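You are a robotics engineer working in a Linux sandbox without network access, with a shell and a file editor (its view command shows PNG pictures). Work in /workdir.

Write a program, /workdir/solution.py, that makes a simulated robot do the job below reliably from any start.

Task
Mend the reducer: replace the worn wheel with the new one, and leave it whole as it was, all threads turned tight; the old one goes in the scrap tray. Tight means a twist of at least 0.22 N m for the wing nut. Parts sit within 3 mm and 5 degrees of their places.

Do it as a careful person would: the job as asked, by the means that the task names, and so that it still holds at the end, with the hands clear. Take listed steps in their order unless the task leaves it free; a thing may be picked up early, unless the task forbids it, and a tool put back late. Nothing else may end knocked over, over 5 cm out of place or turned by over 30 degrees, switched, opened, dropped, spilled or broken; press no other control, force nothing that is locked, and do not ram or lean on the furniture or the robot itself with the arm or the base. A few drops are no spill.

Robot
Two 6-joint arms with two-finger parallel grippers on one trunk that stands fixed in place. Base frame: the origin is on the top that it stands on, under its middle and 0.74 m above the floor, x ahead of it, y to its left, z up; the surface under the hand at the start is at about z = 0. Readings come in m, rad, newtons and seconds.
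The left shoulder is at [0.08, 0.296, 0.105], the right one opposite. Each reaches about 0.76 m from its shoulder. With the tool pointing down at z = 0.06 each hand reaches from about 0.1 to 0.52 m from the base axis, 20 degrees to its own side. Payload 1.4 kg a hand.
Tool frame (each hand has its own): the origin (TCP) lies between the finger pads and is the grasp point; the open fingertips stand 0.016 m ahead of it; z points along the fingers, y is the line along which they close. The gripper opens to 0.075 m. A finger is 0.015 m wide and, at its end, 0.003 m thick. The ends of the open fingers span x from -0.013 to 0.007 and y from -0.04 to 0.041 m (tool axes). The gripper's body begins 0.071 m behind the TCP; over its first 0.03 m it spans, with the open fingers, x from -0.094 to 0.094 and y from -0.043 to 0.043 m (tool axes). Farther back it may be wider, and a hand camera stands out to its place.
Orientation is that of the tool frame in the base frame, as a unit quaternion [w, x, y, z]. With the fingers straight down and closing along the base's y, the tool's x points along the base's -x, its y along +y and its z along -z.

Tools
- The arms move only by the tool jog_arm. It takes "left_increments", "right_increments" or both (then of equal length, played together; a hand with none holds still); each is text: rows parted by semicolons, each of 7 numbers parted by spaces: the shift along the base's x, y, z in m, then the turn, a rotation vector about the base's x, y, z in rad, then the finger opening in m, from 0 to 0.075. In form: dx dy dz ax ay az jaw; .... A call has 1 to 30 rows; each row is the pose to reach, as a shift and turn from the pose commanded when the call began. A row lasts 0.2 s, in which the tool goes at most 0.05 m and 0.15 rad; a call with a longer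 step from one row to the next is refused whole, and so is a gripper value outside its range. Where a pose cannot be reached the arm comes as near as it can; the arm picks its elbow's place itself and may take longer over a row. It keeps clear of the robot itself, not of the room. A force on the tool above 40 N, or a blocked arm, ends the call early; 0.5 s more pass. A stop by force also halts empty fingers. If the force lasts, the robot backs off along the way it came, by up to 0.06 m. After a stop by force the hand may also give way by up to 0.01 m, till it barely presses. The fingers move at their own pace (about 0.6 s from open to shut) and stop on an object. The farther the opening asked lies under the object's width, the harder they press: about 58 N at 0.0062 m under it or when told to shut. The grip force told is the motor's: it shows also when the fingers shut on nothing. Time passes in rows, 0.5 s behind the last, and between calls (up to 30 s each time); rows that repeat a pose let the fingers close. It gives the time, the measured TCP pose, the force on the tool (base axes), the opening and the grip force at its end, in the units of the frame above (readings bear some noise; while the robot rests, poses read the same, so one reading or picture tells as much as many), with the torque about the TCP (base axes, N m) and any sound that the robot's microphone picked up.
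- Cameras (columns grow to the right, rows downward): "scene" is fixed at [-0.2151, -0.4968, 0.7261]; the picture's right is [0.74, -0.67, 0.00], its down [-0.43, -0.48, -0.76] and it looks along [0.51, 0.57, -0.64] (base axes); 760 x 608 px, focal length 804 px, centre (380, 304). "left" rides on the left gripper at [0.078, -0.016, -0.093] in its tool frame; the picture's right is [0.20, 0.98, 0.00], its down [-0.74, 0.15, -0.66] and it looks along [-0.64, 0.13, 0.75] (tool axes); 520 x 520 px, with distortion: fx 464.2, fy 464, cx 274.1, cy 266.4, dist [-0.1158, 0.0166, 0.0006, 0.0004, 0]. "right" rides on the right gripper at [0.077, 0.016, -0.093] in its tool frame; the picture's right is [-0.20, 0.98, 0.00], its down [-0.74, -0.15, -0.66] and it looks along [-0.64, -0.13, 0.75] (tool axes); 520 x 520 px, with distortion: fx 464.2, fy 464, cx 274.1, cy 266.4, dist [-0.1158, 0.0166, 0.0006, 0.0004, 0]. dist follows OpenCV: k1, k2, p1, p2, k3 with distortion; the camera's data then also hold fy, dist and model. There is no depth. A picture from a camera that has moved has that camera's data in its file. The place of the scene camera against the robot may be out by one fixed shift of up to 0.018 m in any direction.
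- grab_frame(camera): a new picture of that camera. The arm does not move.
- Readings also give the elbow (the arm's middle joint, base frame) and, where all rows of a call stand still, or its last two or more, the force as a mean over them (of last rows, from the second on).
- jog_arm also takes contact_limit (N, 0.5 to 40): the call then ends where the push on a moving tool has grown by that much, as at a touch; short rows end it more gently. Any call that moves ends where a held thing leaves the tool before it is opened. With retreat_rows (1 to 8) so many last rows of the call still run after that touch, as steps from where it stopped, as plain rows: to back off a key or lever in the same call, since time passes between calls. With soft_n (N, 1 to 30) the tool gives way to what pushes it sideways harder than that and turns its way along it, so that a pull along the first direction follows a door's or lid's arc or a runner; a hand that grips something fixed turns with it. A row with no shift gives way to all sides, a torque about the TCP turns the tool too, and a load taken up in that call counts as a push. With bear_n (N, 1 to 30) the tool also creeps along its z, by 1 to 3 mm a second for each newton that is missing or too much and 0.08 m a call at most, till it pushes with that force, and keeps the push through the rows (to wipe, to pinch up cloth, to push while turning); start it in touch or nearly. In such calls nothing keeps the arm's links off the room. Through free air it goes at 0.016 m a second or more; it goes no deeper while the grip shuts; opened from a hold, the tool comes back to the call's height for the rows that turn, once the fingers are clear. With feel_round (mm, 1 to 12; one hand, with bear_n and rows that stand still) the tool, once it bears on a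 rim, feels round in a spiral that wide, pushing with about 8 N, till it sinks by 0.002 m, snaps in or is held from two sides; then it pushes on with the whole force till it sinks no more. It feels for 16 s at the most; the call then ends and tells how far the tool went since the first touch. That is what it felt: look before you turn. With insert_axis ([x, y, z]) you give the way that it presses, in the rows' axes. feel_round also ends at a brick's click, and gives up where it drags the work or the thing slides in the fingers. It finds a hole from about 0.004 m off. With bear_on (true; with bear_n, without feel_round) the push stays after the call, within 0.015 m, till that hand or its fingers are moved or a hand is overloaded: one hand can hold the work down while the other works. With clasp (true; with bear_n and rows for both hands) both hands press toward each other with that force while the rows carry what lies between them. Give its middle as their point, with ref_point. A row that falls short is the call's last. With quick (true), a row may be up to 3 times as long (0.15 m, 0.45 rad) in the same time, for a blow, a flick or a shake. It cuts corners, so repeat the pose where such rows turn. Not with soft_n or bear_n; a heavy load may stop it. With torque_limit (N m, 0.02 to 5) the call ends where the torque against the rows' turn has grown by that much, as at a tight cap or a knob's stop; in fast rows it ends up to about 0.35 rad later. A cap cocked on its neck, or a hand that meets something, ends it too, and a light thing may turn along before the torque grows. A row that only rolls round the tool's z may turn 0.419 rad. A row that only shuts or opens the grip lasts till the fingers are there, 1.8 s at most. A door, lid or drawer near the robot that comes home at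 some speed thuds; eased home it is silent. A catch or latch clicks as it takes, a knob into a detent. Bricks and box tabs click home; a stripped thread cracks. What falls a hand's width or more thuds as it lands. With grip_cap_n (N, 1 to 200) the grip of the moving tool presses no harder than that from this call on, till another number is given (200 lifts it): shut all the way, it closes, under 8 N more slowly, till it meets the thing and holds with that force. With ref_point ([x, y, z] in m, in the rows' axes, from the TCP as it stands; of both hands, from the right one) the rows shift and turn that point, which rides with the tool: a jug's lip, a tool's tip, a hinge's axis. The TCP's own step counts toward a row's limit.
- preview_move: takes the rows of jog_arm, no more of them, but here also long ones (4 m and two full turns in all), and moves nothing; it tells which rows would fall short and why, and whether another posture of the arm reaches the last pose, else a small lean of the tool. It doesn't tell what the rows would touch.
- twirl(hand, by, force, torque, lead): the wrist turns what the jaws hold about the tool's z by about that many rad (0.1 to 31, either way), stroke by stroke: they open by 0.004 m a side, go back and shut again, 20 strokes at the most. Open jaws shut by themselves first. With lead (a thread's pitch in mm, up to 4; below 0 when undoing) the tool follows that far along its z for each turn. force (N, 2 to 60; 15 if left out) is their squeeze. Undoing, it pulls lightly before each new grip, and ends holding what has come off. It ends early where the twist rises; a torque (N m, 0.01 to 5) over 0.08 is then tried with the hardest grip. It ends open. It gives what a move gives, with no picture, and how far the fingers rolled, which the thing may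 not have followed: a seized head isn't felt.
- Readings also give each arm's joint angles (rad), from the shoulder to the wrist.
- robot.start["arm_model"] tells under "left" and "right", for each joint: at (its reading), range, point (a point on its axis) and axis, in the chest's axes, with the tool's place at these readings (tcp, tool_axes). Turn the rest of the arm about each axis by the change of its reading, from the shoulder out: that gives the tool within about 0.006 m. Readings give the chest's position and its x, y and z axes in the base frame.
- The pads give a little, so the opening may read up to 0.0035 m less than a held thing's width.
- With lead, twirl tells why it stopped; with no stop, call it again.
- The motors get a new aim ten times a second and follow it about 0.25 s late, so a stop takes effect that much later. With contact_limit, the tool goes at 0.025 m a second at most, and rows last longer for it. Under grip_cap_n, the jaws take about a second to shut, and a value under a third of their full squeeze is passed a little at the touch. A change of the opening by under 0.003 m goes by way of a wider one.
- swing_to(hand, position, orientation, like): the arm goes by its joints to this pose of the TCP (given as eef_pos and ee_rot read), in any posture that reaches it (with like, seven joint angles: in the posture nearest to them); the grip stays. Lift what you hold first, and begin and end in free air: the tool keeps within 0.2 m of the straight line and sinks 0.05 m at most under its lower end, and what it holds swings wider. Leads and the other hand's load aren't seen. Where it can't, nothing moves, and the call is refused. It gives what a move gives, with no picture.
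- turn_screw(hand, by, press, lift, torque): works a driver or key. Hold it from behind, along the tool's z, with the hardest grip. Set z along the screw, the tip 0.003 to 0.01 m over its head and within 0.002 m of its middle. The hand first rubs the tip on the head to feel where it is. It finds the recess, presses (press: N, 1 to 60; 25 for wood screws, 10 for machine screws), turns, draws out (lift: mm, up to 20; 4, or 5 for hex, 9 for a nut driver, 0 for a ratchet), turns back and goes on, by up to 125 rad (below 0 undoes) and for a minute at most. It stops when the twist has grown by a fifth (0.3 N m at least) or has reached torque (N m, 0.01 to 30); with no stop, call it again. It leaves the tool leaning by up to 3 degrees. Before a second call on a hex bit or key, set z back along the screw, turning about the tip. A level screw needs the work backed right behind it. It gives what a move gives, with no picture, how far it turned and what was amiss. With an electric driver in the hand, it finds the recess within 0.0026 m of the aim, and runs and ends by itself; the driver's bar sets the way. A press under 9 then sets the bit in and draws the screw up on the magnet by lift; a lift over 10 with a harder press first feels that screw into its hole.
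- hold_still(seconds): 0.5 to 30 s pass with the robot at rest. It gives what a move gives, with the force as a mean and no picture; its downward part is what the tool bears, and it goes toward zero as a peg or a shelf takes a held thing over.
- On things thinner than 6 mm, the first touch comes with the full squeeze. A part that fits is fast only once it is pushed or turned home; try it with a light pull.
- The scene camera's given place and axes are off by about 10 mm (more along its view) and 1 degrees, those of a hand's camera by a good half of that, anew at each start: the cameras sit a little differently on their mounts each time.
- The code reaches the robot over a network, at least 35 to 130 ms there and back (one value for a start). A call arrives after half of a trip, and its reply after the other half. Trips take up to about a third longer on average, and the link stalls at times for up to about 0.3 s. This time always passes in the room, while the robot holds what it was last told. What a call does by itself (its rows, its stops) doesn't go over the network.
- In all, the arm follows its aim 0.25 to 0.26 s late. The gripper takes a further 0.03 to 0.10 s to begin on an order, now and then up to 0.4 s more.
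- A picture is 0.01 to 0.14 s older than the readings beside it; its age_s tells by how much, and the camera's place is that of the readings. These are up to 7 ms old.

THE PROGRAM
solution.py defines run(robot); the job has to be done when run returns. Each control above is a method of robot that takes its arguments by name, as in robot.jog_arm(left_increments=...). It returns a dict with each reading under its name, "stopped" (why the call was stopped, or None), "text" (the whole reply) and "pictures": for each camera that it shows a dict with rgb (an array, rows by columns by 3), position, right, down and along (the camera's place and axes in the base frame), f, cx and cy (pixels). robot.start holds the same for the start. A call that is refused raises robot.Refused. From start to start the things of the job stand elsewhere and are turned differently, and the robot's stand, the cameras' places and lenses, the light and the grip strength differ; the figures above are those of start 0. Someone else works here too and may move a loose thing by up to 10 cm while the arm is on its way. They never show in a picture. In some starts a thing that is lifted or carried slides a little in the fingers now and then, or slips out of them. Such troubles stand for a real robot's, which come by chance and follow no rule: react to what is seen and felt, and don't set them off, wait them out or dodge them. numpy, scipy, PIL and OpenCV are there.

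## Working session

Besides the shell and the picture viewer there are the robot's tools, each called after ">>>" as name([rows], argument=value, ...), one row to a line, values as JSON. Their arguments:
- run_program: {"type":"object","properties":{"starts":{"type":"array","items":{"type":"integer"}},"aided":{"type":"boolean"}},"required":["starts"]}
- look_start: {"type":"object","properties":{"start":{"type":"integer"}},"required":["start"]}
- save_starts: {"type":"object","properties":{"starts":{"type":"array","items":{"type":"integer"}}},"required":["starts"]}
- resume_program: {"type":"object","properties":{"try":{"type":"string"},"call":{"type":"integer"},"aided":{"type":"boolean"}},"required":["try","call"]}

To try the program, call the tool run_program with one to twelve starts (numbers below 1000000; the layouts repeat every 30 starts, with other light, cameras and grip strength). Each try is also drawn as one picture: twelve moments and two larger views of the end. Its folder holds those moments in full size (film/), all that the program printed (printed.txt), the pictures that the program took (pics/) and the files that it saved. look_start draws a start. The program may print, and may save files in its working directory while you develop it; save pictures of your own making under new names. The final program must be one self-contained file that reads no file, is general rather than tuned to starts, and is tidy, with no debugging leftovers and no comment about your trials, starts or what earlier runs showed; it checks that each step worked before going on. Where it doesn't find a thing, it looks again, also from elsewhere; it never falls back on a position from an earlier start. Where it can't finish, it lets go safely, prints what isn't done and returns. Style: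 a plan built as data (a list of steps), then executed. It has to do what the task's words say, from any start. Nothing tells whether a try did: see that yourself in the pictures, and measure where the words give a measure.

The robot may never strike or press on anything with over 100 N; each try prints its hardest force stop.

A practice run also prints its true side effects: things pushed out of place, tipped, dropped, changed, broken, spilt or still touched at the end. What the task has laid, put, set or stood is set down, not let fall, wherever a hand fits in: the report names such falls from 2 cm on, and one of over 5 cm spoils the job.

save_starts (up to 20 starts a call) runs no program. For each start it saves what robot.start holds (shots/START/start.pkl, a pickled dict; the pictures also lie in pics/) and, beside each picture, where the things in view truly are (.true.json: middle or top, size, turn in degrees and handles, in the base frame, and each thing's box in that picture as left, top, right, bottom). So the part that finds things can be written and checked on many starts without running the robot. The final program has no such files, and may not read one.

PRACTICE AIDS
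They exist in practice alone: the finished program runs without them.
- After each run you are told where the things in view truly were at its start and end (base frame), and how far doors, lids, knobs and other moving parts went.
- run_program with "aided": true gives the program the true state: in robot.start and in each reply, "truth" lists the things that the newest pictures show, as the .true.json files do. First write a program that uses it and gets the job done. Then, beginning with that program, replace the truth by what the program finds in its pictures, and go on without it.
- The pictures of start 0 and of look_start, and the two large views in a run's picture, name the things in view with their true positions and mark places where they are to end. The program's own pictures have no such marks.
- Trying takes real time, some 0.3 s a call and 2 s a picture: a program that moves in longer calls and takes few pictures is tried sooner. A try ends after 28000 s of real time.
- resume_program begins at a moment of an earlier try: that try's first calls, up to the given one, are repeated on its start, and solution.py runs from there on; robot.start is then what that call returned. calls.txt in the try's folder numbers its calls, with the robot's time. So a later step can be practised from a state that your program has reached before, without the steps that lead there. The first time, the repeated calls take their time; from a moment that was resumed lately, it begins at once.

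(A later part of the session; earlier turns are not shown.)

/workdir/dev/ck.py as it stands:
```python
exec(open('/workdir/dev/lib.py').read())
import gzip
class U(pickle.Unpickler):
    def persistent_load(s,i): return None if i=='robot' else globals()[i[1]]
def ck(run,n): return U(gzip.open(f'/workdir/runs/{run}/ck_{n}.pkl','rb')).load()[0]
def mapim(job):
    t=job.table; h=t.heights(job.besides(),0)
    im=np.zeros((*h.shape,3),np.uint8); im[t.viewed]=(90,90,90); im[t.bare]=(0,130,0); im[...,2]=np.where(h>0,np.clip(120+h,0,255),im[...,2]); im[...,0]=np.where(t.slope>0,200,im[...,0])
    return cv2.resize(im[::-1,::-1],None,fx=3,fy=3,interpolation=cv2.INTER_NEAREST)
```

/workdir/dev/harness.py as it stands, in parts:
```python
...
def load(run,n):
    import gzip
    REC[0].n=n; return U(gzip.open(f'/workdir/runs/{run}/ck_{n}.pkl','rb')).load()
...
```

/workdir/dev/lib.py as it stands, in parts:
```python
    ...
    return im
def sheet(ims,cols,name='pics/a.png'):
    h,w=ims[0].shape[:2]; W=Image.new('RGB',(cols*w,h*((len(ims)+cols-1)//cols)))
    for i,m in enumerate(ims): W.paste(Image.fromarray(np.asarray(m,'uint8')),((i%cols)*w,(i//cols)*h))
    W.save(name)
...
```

```bash
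cd /workdir && cat src/e_arm.py; ls runs/047_start392 ; head -c 1200 runs/047_start392/calls.txt; ls runs/047_start392/pics | wc -l
```

```text
METRES = np.array([1e-3, 1e-3, 1e-3, 1, 1, 1, 1e-3])
STIFFNESS = 1e3 * np.array([120, 120, 120, 15, 15, 10])         # N mm per radian
FRICTION = 1e-3 * np.array([5.5, 10, 10, 6.5, 7, 6.5])          # how far each joint trails its aim
PLAY = DEG * np.array([0.15, 0.04, 0.02, 0.04, 0.03, 0.04])     # how far each link trails its motor
PLAY_SPREAD = DEG * np.array([0.12, 0.07, 0.07, 0.1, 0.1, 0.1])
ERROR_SPREAD = np.r_[DEG * np.array([1, 0.7, 1, 3, 3, 4]), 16, 16, 5, DEG * np.array([0.6, 1.2, 4]), PLAY_SPREAD]
SLIDE = [6, 7, 11]      # the errors that look the same as a shift and a turn of the reducer


def hand_pose(x, y, z, yaw, pitch=0.0):
    """The tool pointing down, its camera looking along `yaw`; `pitch` lifts the camera's side."""
    return pose([x, y, z], rz(yaw) @ DOWN @ rot([0, pitch, 0]))


class Arm:
    """One arm.  It learns from pictures where its tool truly is (`at`).  `errors` holds the
    offsets of its joints, a shift and turn of the whole arm about `pivot`, and the joints' play."""

    def __init__(self, robot, side):
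        self.robot, self.side = robot, side
        self.chain = Chain(robot.start, side)
        self.foot = self.chain.points[0, :2]
        self.pivot, self.calibrated = upright(*self.foot), False
        self.errors, self.doubt = np.zeros(18), np.diag(ERROR_SPREAD ** 2)
        self.q = self.chain.at
        self.note(robot.start)
        self.mount = inv(self.read) @ Shot(robot.start["pictures"][side]).camera
        self.cast = self.shot(robot.start, np.ones(3)).cast()
        self.aim, self.jaw = self.read, min(self.width, 75)
        self.droop, self.learning, self.load = np.zeros(6), 0.6, np.zeros(3)
        self.free = self.aim_known = True

    def note(self, reply):
        """Take in the readings of a reply."""
        def reading(name):
            return np.array(reply[f"{self.side}_{name}"], float)
        self.read = pose(1000 * reading("eef_pos"), Rotation.from_quat(np.roll(reading("ee_rot"), -1)).as_matrix())
        self.width, self.twist = 1000 * float(reading("grip_width")), reading("moment")[2]
        told = reading("joint angles")[JOINTS]
        q = self.chain.solve(self.read, told)
        q = told if q is None else q
        moved, self.q = q - self.q, q
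        kept = np.r_[np.ones(12), 0.95 * np.exp(-np.abs(moved) / 0.015)]
        self.errors = kept * self.errors - np.r_[np.zeros(12), (1 - kept[12:]) * PLAY * np.tanh(moved / 0.004)]
        drift = np.r_[np.full(6, (0.03 * DEG) ** 2 * norm(moved[:5])), np.zeros(6)]
        self.doubt = self.doubt * np.outer(kept, kept) + np.diag(np.r_[drift, (1 - kept[12:] ** 2) * PLAY_SPREAD ** 2])

    def frame(self, errors):
        return nudged(self.pivot, errors[6:12]) @ inv(self.pivot)

    def tool(self, errors):
        return self.frame(errors) @ self.chain.forward(self.q + errors[:6] + errors[12:])[0]

    @property
    def at(self):
        return self.tool(self.errors)

    def distance(self, T):
        return norm(T[:2, 3] - self.foot)

    def bearing(self, T):
        return angle_of(T[:2, 3] - self.foot)

    def wrist_points(self, T):
        """Points on the wrist's motor, which stands out away from the foot, when the tool is at T."""
        wrist = T @ pose([-44, 0, -166])
        across, along = np.r_[heading(self.bearing(wrist) + np.pi / 2), 0], T[:3, 2]
        return wrist[:3, 3] + box((0, 50, 85), (-32, 32), (0, 32)) @ [unit(np.cross(along, across)), across, along]

    def joints_for(self, T):
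        """The readings at which the tool is truly at T, or None if it is out of reach."""
        first, last, bearing = self.chain.axes[0, 2], self.chain.axes[5, 2], self.bearing(T)
        guess = [first * bearing, 0.2, 1.7, 1.2, 1.57, last * wrap(yaw_of(T) - bearing)]
        q = self.chain.solve(inv(self.frame(self.errors)) @ T, guess)
        if q is None:
            return None
        q = q - self.errors[:6] - self.errors[12:]
        return q if np.all((q > self.chain.range[:, 0] + 0.03) & (q < self.chain.range[:, 1] - 0.03)) else None

    def leaning(self, T):
        """Pose T, leaning outward as far as it takes to bring it within reach."""
        axis = np.r_[heading(self.bearing(T) - np.pi / 2), 0]
        leans = (nudged(T, np.r_[0, 0, 0, lean * axis]) for lean in np.arange(0, 0.6, 0.03))
        return next((L for L in leans if self.joints_for(L) is not None), T)

    def rows(self, aims):
        """The argument of jog_arm for a list of commanded poses, each with its opening."""
        rows, turn = [], np.zeros(3)
        for aim, jaw in aims:
            step = gap(aim, self.aim)
            turn = min(step[3:], step[3:] - 2 * np.pi * unit(step[3:]), key=lambda way: norm(way - turn))
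            rows.append(" ".join(f"{value:.6f}" for value in np.r_[step[:3], turn, jaw] * METRES))
        return {f"{self.side}_increments": "; ".join(rows)}

    def barred(self, path, jaw):
        """The indices of those joint waypoints at which the arm, coming from above, would meet the robot."""
        first = self.frame(self.errors) @ self.chain.forward(path[0] + self.errors[:6])[0]
        above = self.joints_for(self.leaning(hand_pose(*first[:2, 3], 130, yaw_of(first))))
        approach = [] if above is None else [(self.q + above) / 2, above]
        reply = self.robot.preview_move(**self.rows([(self.chain.forward(q)[0], jaw) for q in approach + path]))
        short = re.search(r"fall short: rows? ([\d, ]+)", reply["text"])
        rows = [int(row) - 1 - len(approach) for row in re.findall(r"\d+", short.group(1))] if short else []
        return [row for row in rows if row >= 0]

    def send(self, aims, **options):
        """Play commanded poses; tells whether the robot took all of them."""
        reply = self.robot.jog_arm(**self.rows(aims), **options)
        self.note(reply)
        self.aim, self.jaw = aims[-1]
        whole = not reply["stopped"] and "out of reach" not in reply["text"]
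        if not whole:
            self.aim, self.aim_known = self.chain.forward(self.q + self.sag(self.q))[0], False
        if reply["stopped"]:
            raise Trouble(f"the {self.side} arm was stopped: {reply['stopped']}")
        return whole

    def sag(self, q):
        """How far each joint hangs behind its aim under the arm's weight and the force that it exerts."""
        tool, points, axes = self.chain.forward(q)
        return self.droop + np.cross(axes, tool[:3, 3] - points) @ self.load / STIFFNESS

    def drive(self, path, pace=35.0, free=True, quick=False):
        """Follow joint waypoints at `pace` mm a row, aiming past each by what friction holds back.
        A plain number is a new opening; at the path's start it also eases the arm's pressure.
        free: the hand touches nothing."""
        start = self.chain.solve(self.aim, self.q)
        aim, jaw, before, q, aims = self.q if start is None else start, self.jaw, self.q, self.q, []
        wind = np.clip(aim - q - self.sag(q), -FRICTION, FRICTION)
        excess = (aim - q - self.sag(q) - wind) * (free and self.free)
        for goal in path:
            if np.isscalar(goal):
                if not aims:
                    aim, wind = q + self.sag(q), np.zeros(6)
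                aims += [(self.chain.forward(aim)[0], opening) for opening in (jaw, goal)]
                jaw = goal
                continue
            wind += (FRICTION * np.sign(goal - q) - wind) * (1 - np.exp(-np.abs(goal - q) / 0.004))
            excess *= np.exp(-np.abs(goal - q) / 0.03)
            end = np.clip(goal + self.sag(goal) + wind + excess, *(self.chain.range + [0.013, -0.013]).T)
            way = [self.chain.forward(between)[0] for between in np.linspace(aim, end, 5)]
            steps = np.array([gap(b, a) for a, b in zip(way, way[1:])])
            count = 4 * max(norm(steps[:, :3]).max() / pace, norm(steps[:, 3:]).max() / (0.42 if quick else 0.14))
            aims += [(self.chain.forward(between)[0], jaw) for between in np.linspace(aim, end, int(count) + 2)[1:]]
            aim, before, q = end, q, goal
        self.free = False
        whole = all(self.send(aims[k:k + 30], quick=quick) for k in range(0, len(aims), 30))
        if whole and free:
            self.learn(aim, self.q - before)
        return whole

    def learn(self, aim, moved):
        """After a move through free air, correct the droop; or the aim, if the robot had changed it."""
        surprise = (1 - np.exp(-(moved / 0.01) ** 2)) * (aim - self.q - FRICTION * np.sign(moved) - self.sag(self.q))
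        if self.aim_known:
            self.droop = self.droop + self.learning * surprise
            self.learning = max(0.2, self.learning * (0.65 + 0.35 * np.exp(-(moved[1:3] / 0.01) ** 2).mean()))
        else:
            self.aim, self.learning = self.chain.forward(aim - surprise)[0], 0.6
        self.free = self.aim_known = True

    def go(self, *poses, within=None, **options):
        """Take the tool through these true poses; tells whether the robot took all of them.
        With `within`, correct it till it is that near the last."""
        path, droop = [T if np.isscalar(T) else self.joints_for(T) for T in poses], self.droop
        if any(q is None for q in path):
            raise Trouble(f"the {self.side} arm cannot reach a pose")
        whole = self.drive(path, **options)
        if within:
            for attempt in range(8):
                if not within * (1 + 0.1 * attempt) < self.miss(poses[-1]) < (within + 4 if attempt > 1 else np.inf):
                    break
                self.go(poses[-1])
            if self.miss(poses[-1]) > within + 2:
                self.droop, self.learning = droop, 0.7
                raise Trouble(f"the {self.side} hand does not get to its place")
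        return whole

    def back_out(self):
        """Take a step back along the tool or, if the robot's body bars that, up and to some side."""
        place = self.at[:3, 3] * [1, 1, 0]
        outward = unit(place - np.r_[self.foot, 0])
        for way in (-self.at[:3, 2], UP + unit(place), UP + outward, UP - outward, unit(place)):
            T = pose(25 * way) @ self.at
            if self.joints_for(T) is None or self.go(T, pace=10):
                return

    def miss(self, T):
        error = gap(T, self.at)
        return max(norm(error[:2]), 0.6 * abs(error[2]), 50 * norm(error[3:]))

    def shot(self, reply, cast):
        """The picture from the hand's camera in a reply, with the fingers marked."""
        shot = Shot(reply["pictures"][self.side], cast)
        shot.camera = self.at @ self.mount
        for body in finger_shape(self.width).bodies:
            shot.cover(apply(inv(self.mount), body), 3)
        shot.clear[465:] = 0
        return shot

    def snap(self):
        return self.shot(self.robot.grab_frame(camera=self.side), self.cast)

    def find_mount(self):
        """Measure where the camera sits on the hand, from the fingers at three openings."""
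        views, told = [], self.mount
        for jaw in (30, 55, 75):
            self.go(jaw)
            shot, shape = self.snap(), finger_shape(self.width)
            shot.clear[:465] = 1
            views.append((shot, shape))
        guesses = [raised(inv(told), depth) for depth in np.arange(-16, 17, 2.0)]
        fits = []
        for _, k, shift in slide(shot, [traced(shot, shape, T)[1:] for T in guesses], 64)[:3]:
            seen = nudged(guesses[k], np.r_[shift * guesses[k][2, 3] / shot.K[0, 0], 0, 0, 0, 0])
            fits.append(Fit(lambda x: [(*view, inv(nudged(told, x)), ()) for view in views],
                            [5, 5, 5] + [0.3 * DEG] * 3, (12, 8, 5, 3, 2, 2), gap(inv(seen), told)))
        best = max(fits, key=lambda fit: fit.score)
        if best.score > 0.6:
            self.mount = nudged(told, best.x)
        return best.score > 0.6

    def sight(self, shot, shape, T, others, slip=0.3, search=0):
        """Correct the arm's errors by a picture of a shape that stands at T, give or take `slip`.
        search: how many pixels off it may show.  Tells whether it was seen."""
        def seen(errors):
            return inv(self.tool(errors) @ self.mount) @ T

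        def sights(x):
            return [(shot, shape, expected @ nudged(np.eye(4), root @ x) @ inv(centre), others)]
        centre, doubt = pose([0, 0, 55]), self.doubt.copy()
        doubt[SLIDE, SLIDE] += np.square([slip, slip, slip / 80])
        expected = seen(self.errors) @ centre
        J = np.transpose([gap(inv(expected) @ seen(self.errors + 1e-5 * e) @ centre, np.eye(4)) / 1e-5
                          for e in np.eye(18)])
        floor = np.diag(np.r_[0.08, 0.08, 0.15, np.full(3, 0.08 * DEG)] ** 2)
        root = np.linalg.cholesky(4 * J @ doubt @ J.T + 9 * floor)
        if search:
            guesses = [raised(seen(self.errors), depth) @ upright(0, 0, 0, turn * DEG)
                       for turn in range(-15, 16, 3) for depth in (-14, 0, 14)]
            starts = [gap(inv(expected) @ swung(shot, guesses[k], centre[:3, 3], shift) @ centre, np.eye(4))
                      for _, k, shift in slide(shot, [traced(shot, shape, G, others)[1:] for G in guesses], search)[:3]]
            fit = max((Fit(sights, np.ones(6), (12, 8, 6, 4, 3, 2, 2), np.linalg.solve(root, start))
                       for start in starts), key=lambda fit: fit.score)
        else:
            fit = Fit(sights, np.ones(6))
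        if fit.score < 0.6 or fit.count < (60 if search else 12):
            return False
        noise = root @ np.linalg.inv(fit.information / 2 + 1e-3 * np.eye(6)) @ root.T + floor
        gain = doubt @ J.T @ np.linalg.inv(J @ doubt @ J.T + noise)
        measured, prior = expected @ nudged(np.eye(4), root @ fit.x), self.errors
        for _ in range(4):
            left = gap(inv(seen(self.errors) @ centre) @ measured, np.eye(4))
            self.errors = prior + gain @ (left + J @ (self.errors - prior))
        doubt = (np.eye(18) - gain @ J) @ doubt
        self.doubt, shot.camera = (doubt + doubt.T) / 2, self.at @ self.mount
        return True

    def shed_slide(self):
        """Drop the errors that a move of the reducer explains; gives that move."""
        before = self.frame(self.errors)
        self.errors[SLIDE] = 0
        return self.frame(self.errors) @ inv(before)


calls.txt
film
film.png
pics
printed.txt
solution.py
1 0.3 s grab_frame
2 3.0 s jog_arm
3 3.1 s grab_frame
4 6.4 s jog_arm
5 7.8 s jog_arm
6 7.9 s grab_frame
7 9.1 s jog_arm
8 9.2 s grab_frame
9 10.3 s jog_arm
10 10.4 s grab_frame
11 13.1 s jog_arm
12 13.2 s grab_frame
13 16.1 s jog_arm
14 16.2 s grab_frame
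15 18.4 s jog_arm
16 18.5 s grab_frame
17 21.4 s jog_arm
18 21.4 s grab_frame
19 23.5 s jog_arm
20 23.5 s grab_frame
21 27.7 s jog_arm
22 27.7 s grab_frame
23 29.9 s jog_arm
24 30.1 s grab_frame
25 32.1 s jog_arm
26 32.1 s grab_frame
27 34.2 s jog_arm
28 34.2 s grab_frame
29 36.3 s jog_arm
30 36.4 s grab_frame
31 38.5 s jog_arm
32 38.5 s grab_frame
33 38.8 s grab_frame
34 41.1 s jog_arm
35 41.2 s grab_frame
36 41.5 s grab_frame
37 46.6 s jog_arm
38 49.4 s jog_arm
39 50.6 s jog_arm
40 50.7 s grab_frame
41 51.9 s jog_arm
42 51.9 s grab_frame
43 53.1 s jog_arm
44 53.2 s grab_frame
45 57.9 s jog_arm
46 58.0 s grab_frame
47 59.8 s jog_arm
48 59.9 s grab_frame
49 61.4 s jog_arm
50 61.5 s grab_frame
51 63.1 s jog_arm
52 63.2 s grab_frame
53 64.8 s jog_arm
54 64.8 s grab_frame
55 71.7 s jog_arm
56 72.5 s jog_arm
57 72.5 s grab_frame
58 74.6 s jog_arm
59 74.7 s grab_frame
60 76.6 s jog_arm
61 76.7 s grab_frame
62 78.7 s jog_arm
63 78.8 s g316
```

View /workdir/runs/047_start392/film.png

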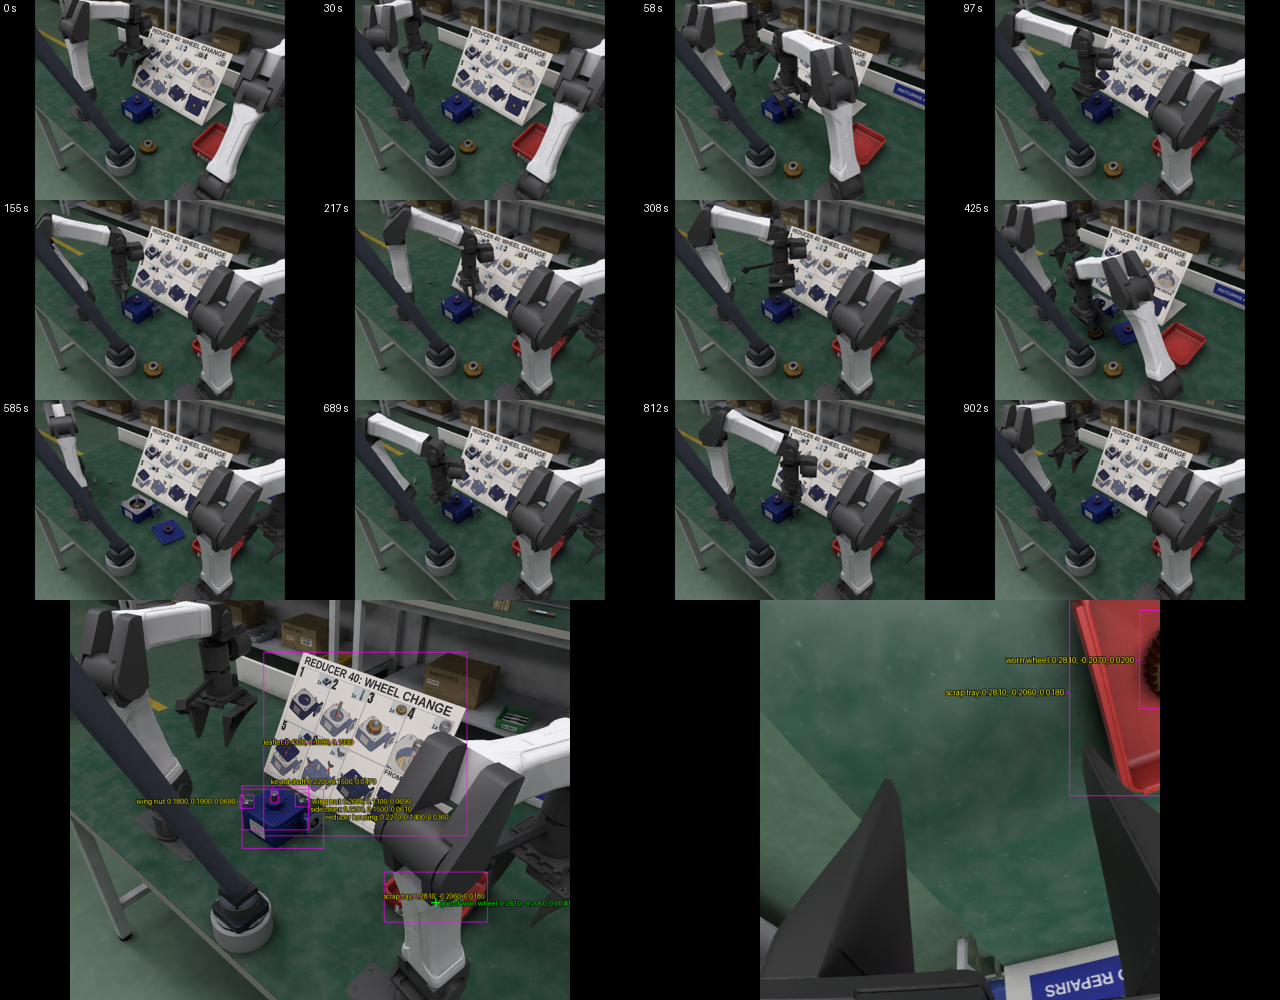

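```bash
cd /workdir && ls runs/047_start392/pics | head -6; ls runs/047_start392/pics | tail -4; cat runs/047_start392/pics/$(ls runs/047_start392/pics | grep json | head -1); echo; cat dev/harness.py; cat dev/show.py; cat mk.sh
```

```text
000_left.json
000_left.png
000_right.json
000_right.png
000_scene.json
000_scene.png
720_left.json
720_left.png
758_left.json
758_left.png
{"position": [0.2271, 0.2823, 0.2261], "right": [-0.2036, 0.9791, -0.0053], "down": [0.7431, 0.158, 0.6503], "along": [0.6374, 0.1284, -0.7597], "f": 464.2, "cx": 274.1, "cy": 266.4, "fy": 464.0, "dist": [-0.1158, 0.0166, 0.0006, 0.0004, 0], "model": "radial", "age_s": 0.016}


import pickle, os, time, traceback
np.set_printoptions(precision=1,suppress=True,linewidth=200)
class Rec:
    def __init__(s,robot,n=0): s.r=robot; s.start=robot.start; s.Refused=robot.Refused; s.n=n; s.truth=robot.start.get('truth'); s.t=0; s.last=robot.start
    def __getattr__(s,name):
        if name.startswith('__'): raise AttributeError(name)
        def f(**kw):
            try: r=getattr(s.r,name)(**kw)
            finally: s.n+=1
            if 'truth' in r and name=='grab_frame': s.truth=r['truth']
            if 't' in r: s.t=r['t']; s.last=r
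            x=[l for l in r['text'].split('\n') if not l.startswith(('t:','left_','right_','chest','taken','every row')) and 'joints allow' not in l and not l.startswith('stops so far')]
            if x or r['stopped']: log(f'! {name}:',' / '.join(x)[:300])
            return r
        return f
REC=[None]; K=[0]; FITS=[]; DEPTH=[0]; T0=time.time(); LOG=[None]; JOB=[None]; MOVES=[]
def log(*a):
    if LOG[0] is None: LOG[0]=open('log.txt','a')
    print('[%d %.0fs]'%(REC[0].n,REC[0].t)+' '*DEPTH[0],*a,file=LOG[0],flush=True)
_tr=Trouble.__init__
def tinit(s,*a): _tr(s,*a); log('!!!! TROUBLE',*a)
Trouble.__init__=tinit
def ps(T): return 'None' if T is None else '%s y%.1f l%.1f'%(T[:3,3],yaw_of(T)/DEG,min(lean_of(T),np.pi-lean_of(T))/DEG)
_fit=Fit.__init__
def fit_init(s,sights,*a,**k): _fit(s,sights,*a,**k); s._s=sights; FITS.append(s); del FITS[:-12]
Fit.__init__=fit_init
def draw(fit,name):
    shot,shape,T,others=fit._s(fit.x)[-1]
    rows,px,nm=traced(shot,shape,T,others)
    if not hasattr(shot,'marks'): shot.marks=[]
    if len(px): shot.marks.append((name,px,*nearest_edges(shot,px,nm,2)))
TN={'first wing nut':'wing nut','second wing nut':'wing nut','cover':'side cover','spacer':'steel spacer','reducer':'keyed shaft'}
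def tru(th):
    ts=[t for t in REC[0].truth or [] if t['name']==TN.get(th.name,th.name) and 'centre' in t]
    if not ts or th.at is None: return ''
    t=min(ts,key=lambda t:norm(np.array(t['centre'])*1000-th.at[:3,3]))
    return ' TRUE [%.0f %.0f %.0f] y%s l%s'%(t['centre'][0]*1000,t['centre'][1]*1000,t['foot_top_z'][0]*1000,t['yaw'],t['tilt'])
def watch(cls,name,fits=False,before=False):
    if not hasattr(cls,name): return
    f=getattr(cls,name)
    def g(s,*a,**k):
        th=next((x for x in a if isinstance(x,Thing)),None)
        if name in('check_hold','feed','let_go','set_down','slide_on','draw_off'): th=s.held
        if name in('sight','orient'): th=s.reducer
        if before: log(name,th.name if th else '',*[ps(x) for x in a if isinstance(x,np.ndarray) and x.shape==(4,4)],*['%.2f'%x for x in a if np.isscalar(x)],'...')
        if fits: FITS.clear()
        DEPTH[0]+=1; n0=REC[0].n
        try: r=f(s,*a,**k)
        except Trouble:
            if fits and FITS: draw(max(FITS,key=lambda f:f.score),name); log(name,'failed','/'.join('%.2f'%f.score for f in FITS),tru(th) if th else '')
            raise
        finally: DEPTH[0]-=1
        o=[name,'' if r is None or isinstance(r,(Shot,Fit)) else r if not isinstance(r,Leg) else 'cost %.1f grip %.0f goal %s %s'%(r.cost,r.grip/DEG,ps(r.goal),r.carrier and r.carrier.name)]
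        if fits and FITS:
            b=max(FITS,key=lambda f:f.score); draw(b,name); o.append('sc '+'/'.join('%.2f'%f.score for f in FITS[:6])+' n%d'%b.count)
            if name=='find_mount': o.append(b.x[:3])
        if name=='feed': o.append('to %.1f calls %d'%(a[0][2,3],REC[0].n-n0))
        if name=='spin': o.append('by %.2f M %.2f w %.1f'%(a[1],s.arm.twist,s.arm.width))
        if name in('shut','travel'): o.append('%s hand %s w %.1f calls %d'%(s.arm.side,ps(s.arm.at),s.arm.width,REC[0].n-n0))
        if name=='check_hold': o.append('local %s rot %s'%(th.local[:3,3],th.local[:2,2]/DEG))
        if name=='calibrate': e=s.arm.errors; o.append('%s err %s %s %s'%(s.arm.side,e[:6]/DEG,e[6:9],e[9:12]/DEG))
        if th is not None: o.append('%s %s%s'%(th.name,ps(th.at),tru(th) if fits else ''))
        log(*o); return r
    setattr(cls,name,g)
for n in('sight','orient','recognise','follow','on_peg'): watch(Bench,n,True)
watch(Arm,'find_mount',True); watch(Fitter,'check_hold',True)
for n in('calibrate','find'): watch(Bench,n,before=True)
watch(Bench,'travel')
watch(Bench,'survey',before=True); watch(Bench,'fell_back')
for n in('take','set_down','slide_on','recover','stand_up','lay_down'): watch(Fitter,n,before=True)
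watch(Bench,'vacant'); watch(Fitter,'slide_reducer',before=True)
for n in('stroke_for','next_leg','grasp','feed','spin','let_go','shut'): watch(Fitter,n)
_any=any_pose
def any_pose(views,patches,part):
    fit=_any(views,patches,part); draw(fit,'any'); keep=part.local; part.local=fit.at
    log('any_pose sc %.2f n%d tilt %.0f'%(fit.score,fit.count,lean_of(fit.at)/DEG),apply(fit.at,[0,0,15]),tru(part)); part.local=keep; return fit
_fc=Fitter.first_clear
def first_clear(s,part,holds):
    holds=list(holds); T,w=_fc(s,part,holds); log('first_clear hand',ps(T),'w',w,'cost %.2f of best %.2f'%(next(h[0] for h in holds if h[1] is T),min(h[0] for h in holds)),'part tilt %.0f'%(lean_of(T@part.local if s.held else pose(R=DOWN)@inv(T)@part.at)/DEG)); return T,w
Fitter.first_clear=first_clear
_kt=key_turn
def key_turn(shot,T):
    a=_kt(shot,T); log('key_turn %.0f'%(a/DEG),'seat %.0f'%(yaw_of(T)/DEG),tru(JOB[0].reducer)); return a
_drive=Arm.drive
def drive(s,path,**k):
    q0=s.q
    try: return _drive(s,path,**k)
    finally: MOVES.append(dict(n=REC[0].n,side=s.side,q0=q0,path=path[-3:],q=s.q,aim=s.chain.solve(s.aim,s.q),weight=s.load[2],droop=s.droop.copy(),free=s.free,F=REC[0].last.get(s.side+'_force')))
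Arm.drive=drive
_snap=Arm.snap
def snap(s,*a,**k):
    shot=_snap(s,*a,**k); shot.n=REC[0].n; shot.mount=s.mount; shot.truth=REC[0].truth; shot.q=s.q; shot.side=s.side; shot.width=s.width
    shot.things={t.name:t.at for t in JOB[0].things}; SHOTS.append(shot); flush(3); return shot
Arm.snap=snap; SHOTS=[]
_init=Shot.__init__
def init(s,p,cast=np.ones(3)): _init(s,p,cast); s.picture=p; s.tint=cast
Shot.__init__=init
def flush(keep=0):
    while len(SHOTS)>keep:
        s=SHOTS.pop(0); d={k:v for k,v in s.__dict__.items() if k not in('rgb','responses','clear','picture')}
        d['picture']={**s.picture,'rgb':cv2.imencode('.jpg',np.asarray(s.picture['rgb']),[cv2.IMWRITE_JPEG_QUALITY,95])[1]}; d['clear']=cv2.imencode('.png',s.clear)[1]
        with open('shots.pkl','ab') as f: pickle.dump(d,f)
class P(pickle.Pickler):
    def persistent_id(s,o): return 'robot' if isinstance(o,Rec) else ('cls',o.__name__) if isinstance(o,type) and globals().get(o.__name__) is o and o.__module__==__name__ else None
class U(pickle.Unpickler):
    def persistent_load(s,i): return REC[0] if i=='robot' else globals()[i[1]]
def save(job,k):
    import gzip
    with gzip.open(f'ck_{REC[0].n}.pkl','wb') as f: P(f).dump((job,k))
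def load(run,n):
    import gzip
    REC[0].n=n; return U(gzip.open(f'/workdir/runs/{run}/ck_{n}.pkl','rb')).load()
RESUME=None; UNTIL=99
def main(robot):
    job,k0=load(*RESUME) if RESUME else (Fitter(robot),0); JOB[0]=job
    for k,(name,action,*args) in list(enumerate(make_plan(job)))[k0:UNTIL]:
        save(job,k); log('=====',k,name)
        if 'attempt' in globals():
            if not attempt(job,name,action,*args): print('GAVE UP'); attempt(job,'let go',job.give_up); break
        else: action(*args)
    print('end: call %d, %.0f s (real %.0f)'%(robot.n,robot.t,time.time()-T0))
def run(robot):
    REC[0]=Rec(robot)
    try: main(REC[0])
    except Exception: print(traceback.format_exc()[-900:]); log(traceback.format_exc())
    finally: flush(); pickle.dump(MOVES,open('moves.pkl','wb'))
exec(open('dev/lib.py').read())
# usage: show.py size cols run:n,n,n run:a-b
size,cols=int(sys.argv[1]),int(sys.argv[2]); ims=[]
for arg in sys.argv[3:]:
    run,ns=arg.split(':'); run=os.path.basename(glob.glob(f'runs/{run.replace("_","_start")}')[0]); want=set()
    for x in ns.split(','):
        a,*b=x.split('-'); want|=set(range(int(a),int(b[0] if b else a)+1))
    for n,s in shots(run,want).items():
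        im=bright(s,size=size).copy(); f=size/520
        if not os.environ.get('PLAIN'):
            for name,px,off,st in getattr(s,'marks',[]):
                for p,o,w in zip(px,off,st): cv2.circle(im,(int(((p[0]+.5)*f-.5)*16),int(((p[1]+.5)*f-.5)*16)),14,(0,255,0) if abs(o)<1 and w>0.15 else (255,0,0),-1,cv2.LINE_AA,4)
        cv2.putText(im,f'{run.replace("_start","_")}:{n}',(5,size-8),0,0.5,(255,255,0),1); ims.append(im)
sheet(ims,cols)
#!/bin/bash
cd /workdir; (cat src/*.py dev/harness.py; for a in "$@"; do echo "$a"; done) > solution.py; python3 -m pyflakes solution.py 2>/dev/null | head; python3 -c "import ast;ast.parse(open('solution.py').read())"
```

```bash
cd /workdir && cat dev/bare.py; echo ------; grep -n "TROUBLE" runs/046_start383/log.txt; 
```

```text
exec(open('/workdir/dev/ck.py').read())
import re
out={}
seen=set()
for d in sorted(glob.glob('/workdir/runs/0[23]*_start*'),reverse=True):
    run=os.path.basename(d); st=int(run.split('start')[1])
    if st in seen or not os.path.exists(d+'/log.txt') or not os.path.exists(d+'/shots.pkl'): continue
    L=open(d+'/log.txt').read()
    a=re.search(r'\[\s*(\d+)[^\]]*\] ===== 1 map',L); b=re.search(r'\[\s*(\d+)[^\]]*\] ===== 2 ',L)
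    if not(a and b): continue
    try:
        S=shots(run,range(int(a[1])+1,int(b[1])+1))
        j=ck(run,int(b[1]))
    except Exception as e:
        print(run,e); continue
    if len(S)<6: continue
    seen.add(st)
    out[run]=([(s.picture,s.clear,s.camera) for s in S.values()],j.reducer.at,j.main.foot)
pickle.dump(out,open('/workdir/dev/sweeps.pkl','wb'))
print(len(out))
------
118:[128 204s]   !!!! TROUBLE test drop
309:[332 478s]    !!!! TROUBLE the left hand does not get to its place
347:[366 493s]   !!!! TROUBLE the left hand does not get to its place
617:[661 831s]  !!!! TROUBLE the fingers lost the second wing nut
```

```bash
cd /workdir && sed -n 285,380p runs/046_start383/log.txt | cut -c1-210
```

```text
[309 473s]  ! preview_move: left hand would fall short: row 7, 8, 9, 10, 11, 12, 13, 14 (row 7: the arm would meet the robot's body; short by 0.001 m and 0.175 rad; no clear posture reaches the last pose from h
[310 473s]  ! preview_move: left hand would fall short: row 3, 4, 5, 6, 7, 8, 9 (row 3: the arm would meet the robot's body; short by 0.039 m and 0.0 rad; no clear posture reaches the last pose from here)
[311 473s]  ! preview_move: left hand would fall short: row 3, 4, 5, 6, 7, 8 (row 3: the arm would meet the robot's body; short by 0.038 m and 0.0 rad; no clear posture reaches the last pose from here)
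[312 473s]  ! preview_move: left hand would fall short: row 3, 4, 5, 6, 7 (row 3: the arm would meet the robot's body; short by 0.037 m and 0.0 rad; no clear posture reaches the last pose from here)
[313 473s]  ! preview_move: left hand would fall short: row 3, 4, 5, 6 (row 3: the arm would meet the robot's body; short by 0.035 m and 0.0 rad; no clear posture reaches the last pose from here)
[314 473s]  ! preview_move: left hand would fall short: row 3, 4, 5 (row 3: the arm would meet the robot's body; short by 0.035 m and 0.0 rad; no clear posture reaches the last pose from here)
[315 473s]  ! preview_move: left hand would fall short: row 3, 4 (row 3: the arm would meet the robot's body; short by 0.035 m and 0.0 rad; no clear posture reaches the last pose from here)
[316 473s]  ! preview_move: left hand would fall short: row 3 (row 3: the arm would meet the robot's body; short by 0.044 m and 0.017 rad; no clear posture reaches the last pose from here)
[317 473s]  ! preview_move: left hand would fall short: row 3, 4, 5, 6, 7, 8, 9, 10, 11, 12, 13, 14 (row 3: the arm would meet the robot's body; short by 0.038 m and 0.0 rad; no clear posture reaches the last p
[318 473s]  ! preview_move: left hand would fall short: row 3, 4, 5, 6, 7, 8, 9, 10, 11, 12, 13 (row 3: the arm would meet the robot's body; short by 0.035 m and 0.0 rad; no clear posture reaches the last pose 
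[319 473s]  ! preview_move: left hand would fall short: row 3, 4, 5, 6, 7, 8, 9, 10, 11, 12 (row 3: the arm would meet the robot's body; short by 0.03 m and 0.0 rad; no clear posture reaches the last pose from 
[320 473s]  ! preview_move: left hand would fall short: row 4, 5, 6, 7, 8, 9, 10, 11 (row 4: the arm would meet the robot's body; short by 0.0 m and 0.122 rad; no clear posture reaches the last pose from here)
[321 473s]  ! preview_move: left hand would fall short: row 3, 4, 5, 6, 7, 8, 9 (row 3: the arm would meet the robot's body; short by 0.039 m and 0.0 rad; no clear posture reaches the last pose from here)
[322 473s]  ! preview_move: left hand would fall short: row 3, 4, 5, 6, 7, 8 (row 3: the arm would meet the robot's body; short by 0.039 m and 0.0 rad; no clear posture reaches the last pose from here)
[323 473s]  ! preview_move: left hand would fall short: row 3, 4, 5, 6, 7 (row 3: the arm would meet the robot's body; short by 0.039 m and 0.0 rad; no clear posture reaches the last pose from here)
[324 473s]  ! preview_move: left hand would fall short: row 3, 4, 5, 6 (row 3: the arm would meet the robot's body; short by 0.037 m and 0.0 rad; no clear posture reaches the last pose from here)
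[325 473s]  ! preview_move: left hand would fall short: row 3, 4, 5 (row 3: the arm would meet the robot's body; short by 0.038 m and 0.0 rad; no clear posture reaches the last pose from here)
[326 473s]  ! preview_move: left hand would fall short: row 3, 4 (row 3: the arm would meet the robot's body; short by 0.038 m and 0.017 rad; no clear posture reaches the last pose from here)
[327 473s]  ! preview_move: left hand would fall short: row 3 (row 3: the arm would meet the robot's body; short by 0.057 m and 0.035 rad; no clear posture reaches the last pose from here)
[329 473s] next_leg cost 3.4 grip 190 goal [222.9  53.8  18. ] y-179.2 l0.0 reducer new wheel [ 64.7 157.8   0.1] y44.9 l0.0
[329 473s] take new wheel 3.32 ...
[330 476s]    ! jog_arm: left hand out of reach, approached as far as the arm can: row 6 (row 6: the arm would meet the robot's body; short by 0.007 m and 0.209 rad)
[331 477s]    ! jog_arm: left hand out of reach, approached as far as the arm can: row 1 (row 1: the arm would meet the robot's body; short by 0.005 m and 0.105 rad)
[332 478s]    ! jog_arm: left hand out of reach, approached as far as the arm can: row 1 (row 1: the arm would meet the robot's body; short by 0.005 m and 0.105 rad)
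[332 478s]    !!!! TROUBLE the left hand does not get to its place
[332 478s] recover  ...
[335 482s]  travel  left hand [ 65.9 155.4 115.1] y-113.9 l0.2 w 52.9 calls 1
[335 482s] recover 
[336 484s] travel  left hand [182.2  52.7 134.8] y0.4 l0.4 w 75.0 calls 1
[337 484s] sight True sc 0.92 n260 reducer [222.9  53.7   0. ] y0.4 l0.0 TRUE [220 50 4] y180.0 l0
[337 484s] key_turn 0 seat -179  TRUE [220 50 4] y180.0 l0
[337 484s] find new wheel ...
[338 487s]  travel  left hand [ 64.1 148.7  77.6] y-88.1 l0.0 w 75.0 calls 1
[339 487s]  recognise True sc 0.78/0.61/0.60/0.79/0.59/0.60 n218 new wheel [ 64.9 157.7   0.3] y44.9 l0.0 TRUE [63 155 0] y44.0 l0
[339 487s] find True new wheel [ 64.9 157.7   0.3] y44.9 l0.0
[340 487s]  ! preview_move: left hand would fall short: row 3, 4, 8, 9, 10, 11, 12, 13, 14, 15 (row 3: the arm would meet the robot's body; short by 0.025 m and 0.0 rad; no clear posture reaches the last pose f
[341 487s]  ! preview_move: left hand would fall short: row 7, 8, 9, 10, 11, 12, 13, 14 (row 7: the arm would meet the robot's body; short by 0.0 m and 0.14 rad; no clear posture reaches the last pose from here
[342 487s]  ! preview_move: left hand would fall short: row 3, 4, 5, 6, 7, 8, 9 (row 3: the arm would meet the robot's body; short by 0.039 m and 0.0 rad; no clear posture reaches the last pose from here)
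[343 487s]  ! preview_move: left hand would fall short: row 3, 4, 5, 6, 7, 8 (row 3: the arm would meet the robot's body; short by 0.039 m and 0.0 rad; no clear posture reaches the last pose from here)
[344 487s]  ! preview_move: left hand would fall short: row 3, 4, 5, 6, 7 (row 3: the arm would meet the robot's body; short by 0.037 m and 0.0 rad; no clear posture reaches the last pose from here)
[345 487s]  ! preview_move: left hand would fall short: row 3, 4, 5, 6 (row 3: the arm would meet the robot's body; short by 0.037 m and 0.0 rad; no clear posture reaches the last pose from here)
[346 487s]  ! preview_move: left hand would fall short: row 3, 4, 5 (row 3: the arm would meet the robot's body; short by 0.035 m and 0.0 rad; no clear posture reaches the last pose from here)
[347 487s]  ! preview_move: left hand would fall short: row 3, 4 (row 3: the arm would meet the robot's body; short by 0.035 m and 0.0 rad; no clear posture reaches the last pose from here)
[348 487s]  ! preview_move: left hand would fall short: row 3 (row 3: the arm would meet the robot's body; short by 0.042 m and 0.017 rad; no clear posture reaches the last pose from here)
[349 487s]  ! preview_move: left hand would fall short: row 3, 4, 5, 6, 7, 8, 9, 10, 11, 12, 13, 14 (row 3: the arm would meet the robot's body; short by 0.037 m and 0.0 rad; no clear posture reaches the last p
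[350 487s]  ! preview_move: left hand would fall short: row 3, 4, 5, 6, 7, 8, 9, 10, 11, 12, 13 (row 3: the arm would meet the robot's body; short by 0.033 m and 0.0 rad; no clear posture reaches the last pose 
[351 487s]  ! preview_move: left hand would fall short: row 3, 4, 5, 6, 7, 8, 9, 10, 11, 12 (row 3: the arm would meet the robot's body; short by 0.029 m and 0.0 rad; no clear posture reaches the last pose from
[352 487s]  ! preview_move: left hand would fall short: row 4, 5, 6, 7, 8, 9, 10, 11 (row 4: the arm would meet the robot's body; short by 0.0 m and 0.105 rad; no clear posture reaches the last pose from here)
[353 487s]  ! preview_move: left hand would fall short: row 3, 4, 5, 6, 7, 8, 9 (row 3: the arm would meet the robot's body; short by 0.039 m and 0.0 rad; no clear posture reaches the last pose from here)
[354 487s]  ! preview_move: left hand would fall short: row 3, 4, 5, 6, 7, 8 (row 3: the arm would meet the robot's body; short by 0.039 m and 0.0 rad; no clear posture reaches the last pose from here)
[355 487s]  ! preview_move: left hand would fall short: row 3, 4, 5, 6, 7 (row 3: the arm would meet the robot's body; short by 0.039 m and 0.0 rad; no clear posture reaches the last pose from here)
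[356 487s]  ! preview_move: left hand would fall short: row 3, 4, 5, 6 (row 3: the arm would meet the robot's body; short by 0.038 m and 0.0 rad; no clear posture reaches the last pose from here)
[357 487s]  ! preview_move: left hand would fall short: row 3, 4, 5 (row 3: the arm would meet the robot's body; short by 0.038 m and 0.0 rad; no clear posture reaches the last pose from here)
[358 487s]  ! preview_move: left hand would fall short: row 3, 4 (row 3: the arm would meet the robot's body; short by 0.039 m and 0.017 rad; no clear posture reaches the last pose from here)
[359 487s]  ! preview_move: left hand would fall short: row 3 (row 3: the arm would meet the robot's body; short by 0.055 m and 0.035 rad; no clear posture reaches the last pose from here)
[361 487s] next_leg cost 8.4 grip 190 goal [222.9  53.7  18. ] y-179.2 l0.0 reducer new wheel [ 64.9 157.7   0.3] y44.9 l0.0
[361 487s] take new wheel 3.32 ...
[362 490s]   travel  left hand [ 65.3 156.4  60. ] y-125.0 l0.3 w 45.1 calls 1
[363 490s]   follow True sc 0.80 n211 new wheel [ 64.4 157.8   0.2] y44.9 l0.0 TRUE [63 155 0] y44.0 l0
[364 491s]   ! jog_arm: left hand out of reach, approached as far as the arm can: row 1 (row 1: the arm would meet the robot's body; short by 0.003 m and 0.0 rad)
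[365 492s]   ! jog_arm: left hand out of reach, approached as far as the arm can: row 1 (row 1: the arm would meet the robot's body; short by 0.013 m and 0.017 rad)
[366 493s]   ! jog_arm: left hand out of reach, approached as far as the arm can: row 1 (row 1: the arm would meet the robot's body; short by 0.013 m and 0.017 rad)
[366 493s]   !!!! TROUBLE the left hand does not get to its place
[366 493s] recover  ...
[369 497s]  travel  left hand [ 64.7 159.6 114. ] y-125.9 l0.2 w 52.9 calls 1
[369 497s] recover 
[370 500s] travel  left hand [183.6  52.4 136.8] y0.4 l0.1 w 75.0 calls 1
[371 500s] sight True sc 0.94 n261 reducer [222.9  53.7   0. ] y0.3 l0.0 TRUE [220 50 4] y180.0 l0
[371 500s] key_turn 0 seat -179  TRUE [220 50 4] y180.0 l0
[371 500s] find new wheel ...
[372 502s]  travel  left hand [ 63.9 149.6  76.5] y-88.1 l0.1 w 75.0 calls 1
[373 502s]  recognise True sc 0.79/0.54/0.59/0.79/0.56/0.59 n218 new wheel [ 64.5 157.4   0. ] y44.9 l0.0 TRUE [63 155 0] y44.0 l0
[373 502s] find True new wheel [ 64.5 157.4   0. ] y44.9 l0.0
[374 502s]  ! preview_move: left hand would fall short: row 3, 4, 8, 9, 10, 11, 12, 13, 14, 15 (row 3: the arm would meet the robot's body; short by 0.027 m and 0.0 rad; no clear posture reaches the last pose f
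[375 502s]  ! preview_move: left hand would fall short: row 7, 8, 9, 10, 11, 12, 13, 14 (row 7: the arm would meet the robot's body; short by 0.0 m and 0.14 rad; no clear posture reaches the last pose from here
[376 502s]  ! preview_move: left hand would fall short: row 3, 4, 5, 6, 7, 8, 9 (row 3: the arm would meet the robot's body; short by 0.04 m and 0.0 rad; no clear posture reaches the last pose from here)
[377 502s]  ! preview_move: left hand would fall short: row 3, 4, 5, 6, 7, 8 (row 3: the arm would meet the robot's body; short by 0.04 m and 0.0 rad; no clear posture reaches the last pose from here)
[378 502s]  ! preview_move: left hand would fall short: row 3, 4, 5, 6, 7 (row 3: the arm would meet the robot's body; short by 0.04 m and 0.0 rad; no clear posture reaches the last pose from here)
[379 502s]  ! preview_move: left hand would fall short: row 3, 4, 5, 6 (row 3: the arm would meet the robot's body; short by 0.038 m and 0.0 rad; no clear posture reaches the last pose from here)
[380 502s]  ! preview_move: left hand would fall short: row 3, 4, 5 (row 3: the arm would meet the robot's body; short by 0.038 m and 0.0 rad; no clear posture reaches the last pose from here)
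[381 502s]  ! preview_move: left hand would fall short: row 3, 4 (row 3: the arm would meet the robot's body; short by 0.038 m and 0.0 rad; no clear posture reaches the last pose from here)
[382 502s]  ! preview_move: left hand would fall short: row 3 (row 3: the arm would meet the robot's body; short by 0.044 m and 0.017 rad; no clear posture reaches the last pose from here)
[383 502s]  ! preview_move: left hand would fall short: row 3, 4, 5, 6, 7, 8, 9, 10, 11, 12, 13, 14 (row 3: the arm would meet the robot's body; short by 0.038 m and 0.0 rad; no clear posture reaches the last p
[384 502s]  ! preview_move: left hand would fall short: row 3, 4, 5, 6, 7, 8, 9, 10, 11, 12, 13 (row 3: the arm would meet the robot's body; short by 0.035 m and 0.0 rad; no clear posture reaches the last pose 
[385 502s]  ! preview_move: left hand would fall short: row 3, 4, 5, 6, 7, 8, 9, 10, 11, 12 (row 3: the arm would meet the robot's body; short by 0.03 m and 0.0 rad; no clear posture reaches the last pose from 
[386 502s]  ! preview_move: left hand would fall short: row 4, 5, 6, 7, 8, 9, 10, 11 (row 4: the arm would meet the robot's body; short by 0.0 m and 0.07 rad; no clear posture reaches the last pose from here)
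[387 502s]  ! preview_move: left hand would fall short: row 3, 4, 5, 6, 7, 8, 9 (row 3: the arm would meet the robot's body; short by 0.04 m and 0.0 rad; no clear posture reaches the last pose from here)
[388 502s]  ! preview_move: left hand would fall short: row 3, 4, 5, 6, 7, 8 (row 3: the arm would meet the robot's body; short by 0.04 m and 0.0 rad; no clear posture reaches the last pose from here)
[389 502s]  ! preview_move: left hand would fall short: row 3, 4, 5, 6, 7 (row 3: the arm would meet the robot's body; short by 0.04 m and 0.0 rad; no clear posture reaches the last pose from here)
[390 502s]  ! preview_move: left hand would fall short: row 3, 4, 5, 6 (row 3: the arm would meet the robot's body; short by 0.04 m and 0.0 rad; no clear posture reaches the last pose from here)
[391 502s]  ! preview_move: left hand would fall short: row 3, 4, 5 (row 3: the arm would meet the robot's body; short by 0.04 m and 0.0 rad; no clear posture reaches the last pose from here)
[392 502s]  ! preview_move: left hand would fall short: row 3, 4 (row 3: the arm would meet the robot's body; short by 0.041 m and 0.017 rad; no clear posture reaches the last pose from here)
[393 502s]  ! preview_move: left hand would fall short: row 3 (row 3: the arm would meet the robot's body; short by 0.055 m and 0.035 rad; no clear posture reaches the last pose from here)
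[395 502s] next_leg cost 13.4 grip 190 goal [222.9  53.7  18. ] y-179.2 l0.0 reducer new wheel [ 64.5 157.4   0. ] y44.9 l0.0
[395 502s] find new wheel ...
[396 505s]  travel  left hand [ 64.4 150.9  76.1] y-88.3 l0.2 w 75.0 calls 1
```

```bash
cd /workdir && cat > dev/pics.py <<'EOF'
import sys,glob,json,os,cv2,numpy as np
# usage: pics.py list run [a b] | pics.py SIZE COLS run:a-b[/step] ...
def allp(run):
    d=glob.glob(f'runs/{run.replace("_","_start")}')[0]
    return sorted((int(os.path.basename(f).split('_')[0]),f) for f in glob.glob(d+'/pics/*.png'))
if sys.argv[1]=='list':
    a,b=map(int,sys.argv[3:5]) if len(sys.argv)>3 else (0,9999)
    o=[]
    for n,f in allp(sys.argv[2]):
        if a<=n<=b:
            j=json.load(open(f[:-4]+'.json')); s=os.path.basename(f).split('_')[1][0]
            R=np.array([j['right'],j['down'],j['along']]).T
            M=np.array([[0.2,0.98,0],[-0.74,0.15,-0.66],[-0.64,0.13,0.75]]) if s=='l' else np.array([[-0.2,0.98,0],[-0.74,-0.15,-0.66],[-0.64,-0.13,0.75]])
            p=np.array(j['position'])-R@M@np.array([0.078,-0.016 if s=='l' else 0.016,-0.093])
            o.append('%d%s(%.0f,%.0f,%.0f)'%(n,s,*(p*1000)))
    print(' '.join(o))
else:
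    size,cols=int(sys.argv[1]),int(sys.argv[2]); ims=[]
    for arg in sys.argv[3:]:
        run,ns=arg.split(':'); ns,*st=ns.split('/'); want=set()
        for x in ns.split(','):
            a,*b=x.split('-'); want|=set(range(int(a),int(b[0] if b else a)+1))
        for n,f in [(n,f) for n,f in allp(run) if n in want][::int(st[0]) if st else 1]:
            im=cv2.imread(f); im=cv2.resize(np.uint8(255*(im/255.)**0.65),(size,size),interpolation=cv2.INTER_AREA)
            cv2.putText(im,f'{run}:{n}',(3,size-6),0,0.42,(0,255,255),1); ims.append(im)
    while len(ims)%cols: ims.append(ims[0]*0)
    cv2.imwrite('pics/a.png',np.vstack([np.hstack(ims[i:i+cols]) for i in range(0,len(ims),cols)]))
EOF
python3 dev/pics.py list 047_392 330 560; echo; python3 dev/pics.py list 047_397 260 600
```

```text
330r(117,66,47) 332r(228,-230,150) 334r(281,-206,50) 338r(281,-205,69) 341l(178,151,139) 343l(89,-14,84) 346l(69,-41,86) 359l(175,151,135) 361l(51,-43,84) 386l(175,156,138) 388l(48,-45,82) 396r(47,-116,80) 406r(46,-95,64) 424r(128,-127,53) 428r(131,-125,70) 430r(121,-148,80) 436r(101,9,105) 438r(131,-125,62) 440r(131,-126,50) 444r(130,-126,48) 447r(107,59,52) 451r(107,58,70) 454l(100,76,79) 461l(112,52,62) 464l(112,52,49) 471l(112,51,45) 474l(218,153,139) 479l(220,152,128) 495l(219,152,83) 497l(153,516,74) 505l(172,532,47) 508l(173,531,35) 514l(169,534,34) 516l(213,149,126) 520l(221,151,112) 536l(216,147,98) 539l(195,10,101) 547l(217,-18,54) 552l(216,-18,41) 557l(216,-20,40) 559l(217,152,133)

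261l(293,355,56) 263l(207,158,122) 269l(289,449,99) 272l(221,144,100) 274l(221,144,82) 282l(222,144,113) 285l(330,480,30) 289l(329,480,46) 292r(174,-161,152) 296l(194,170,118) 302l(222,143,114) 305l(221,145,64) 315l(222,144,128) 318l(171,-35,150) 320l(201,-113,52) 324l(200,-112,74) 326l(180,144,142) 328l(14,142,84) 337l(5,119,62) 339l(6,119,51) 344l(6,117,51) 346l(19,112,92) 508l(102,109,50) 513l(102,111,72) 517l(184,146,139) 519l(98,147,120) 527l(101,110,62) 530l(103,112,48) 540l(101,112,47) 542l(222,145,137) 546l(221,146,127) 562l(220,146,82) 565l(309,470,74) 571l(329,481,49) 573l(329,479,33) 577l(332,480,32) 579l(220,146,126) 583l(221,144,113)
```

```bash
cd /workdir && cmp solution.py dev/final_047.py && echo same; python3 dev/pics.py 250 5 047_392:343,346,361,396,406 047_397:328,337,344,346,508
```

```text
same
```

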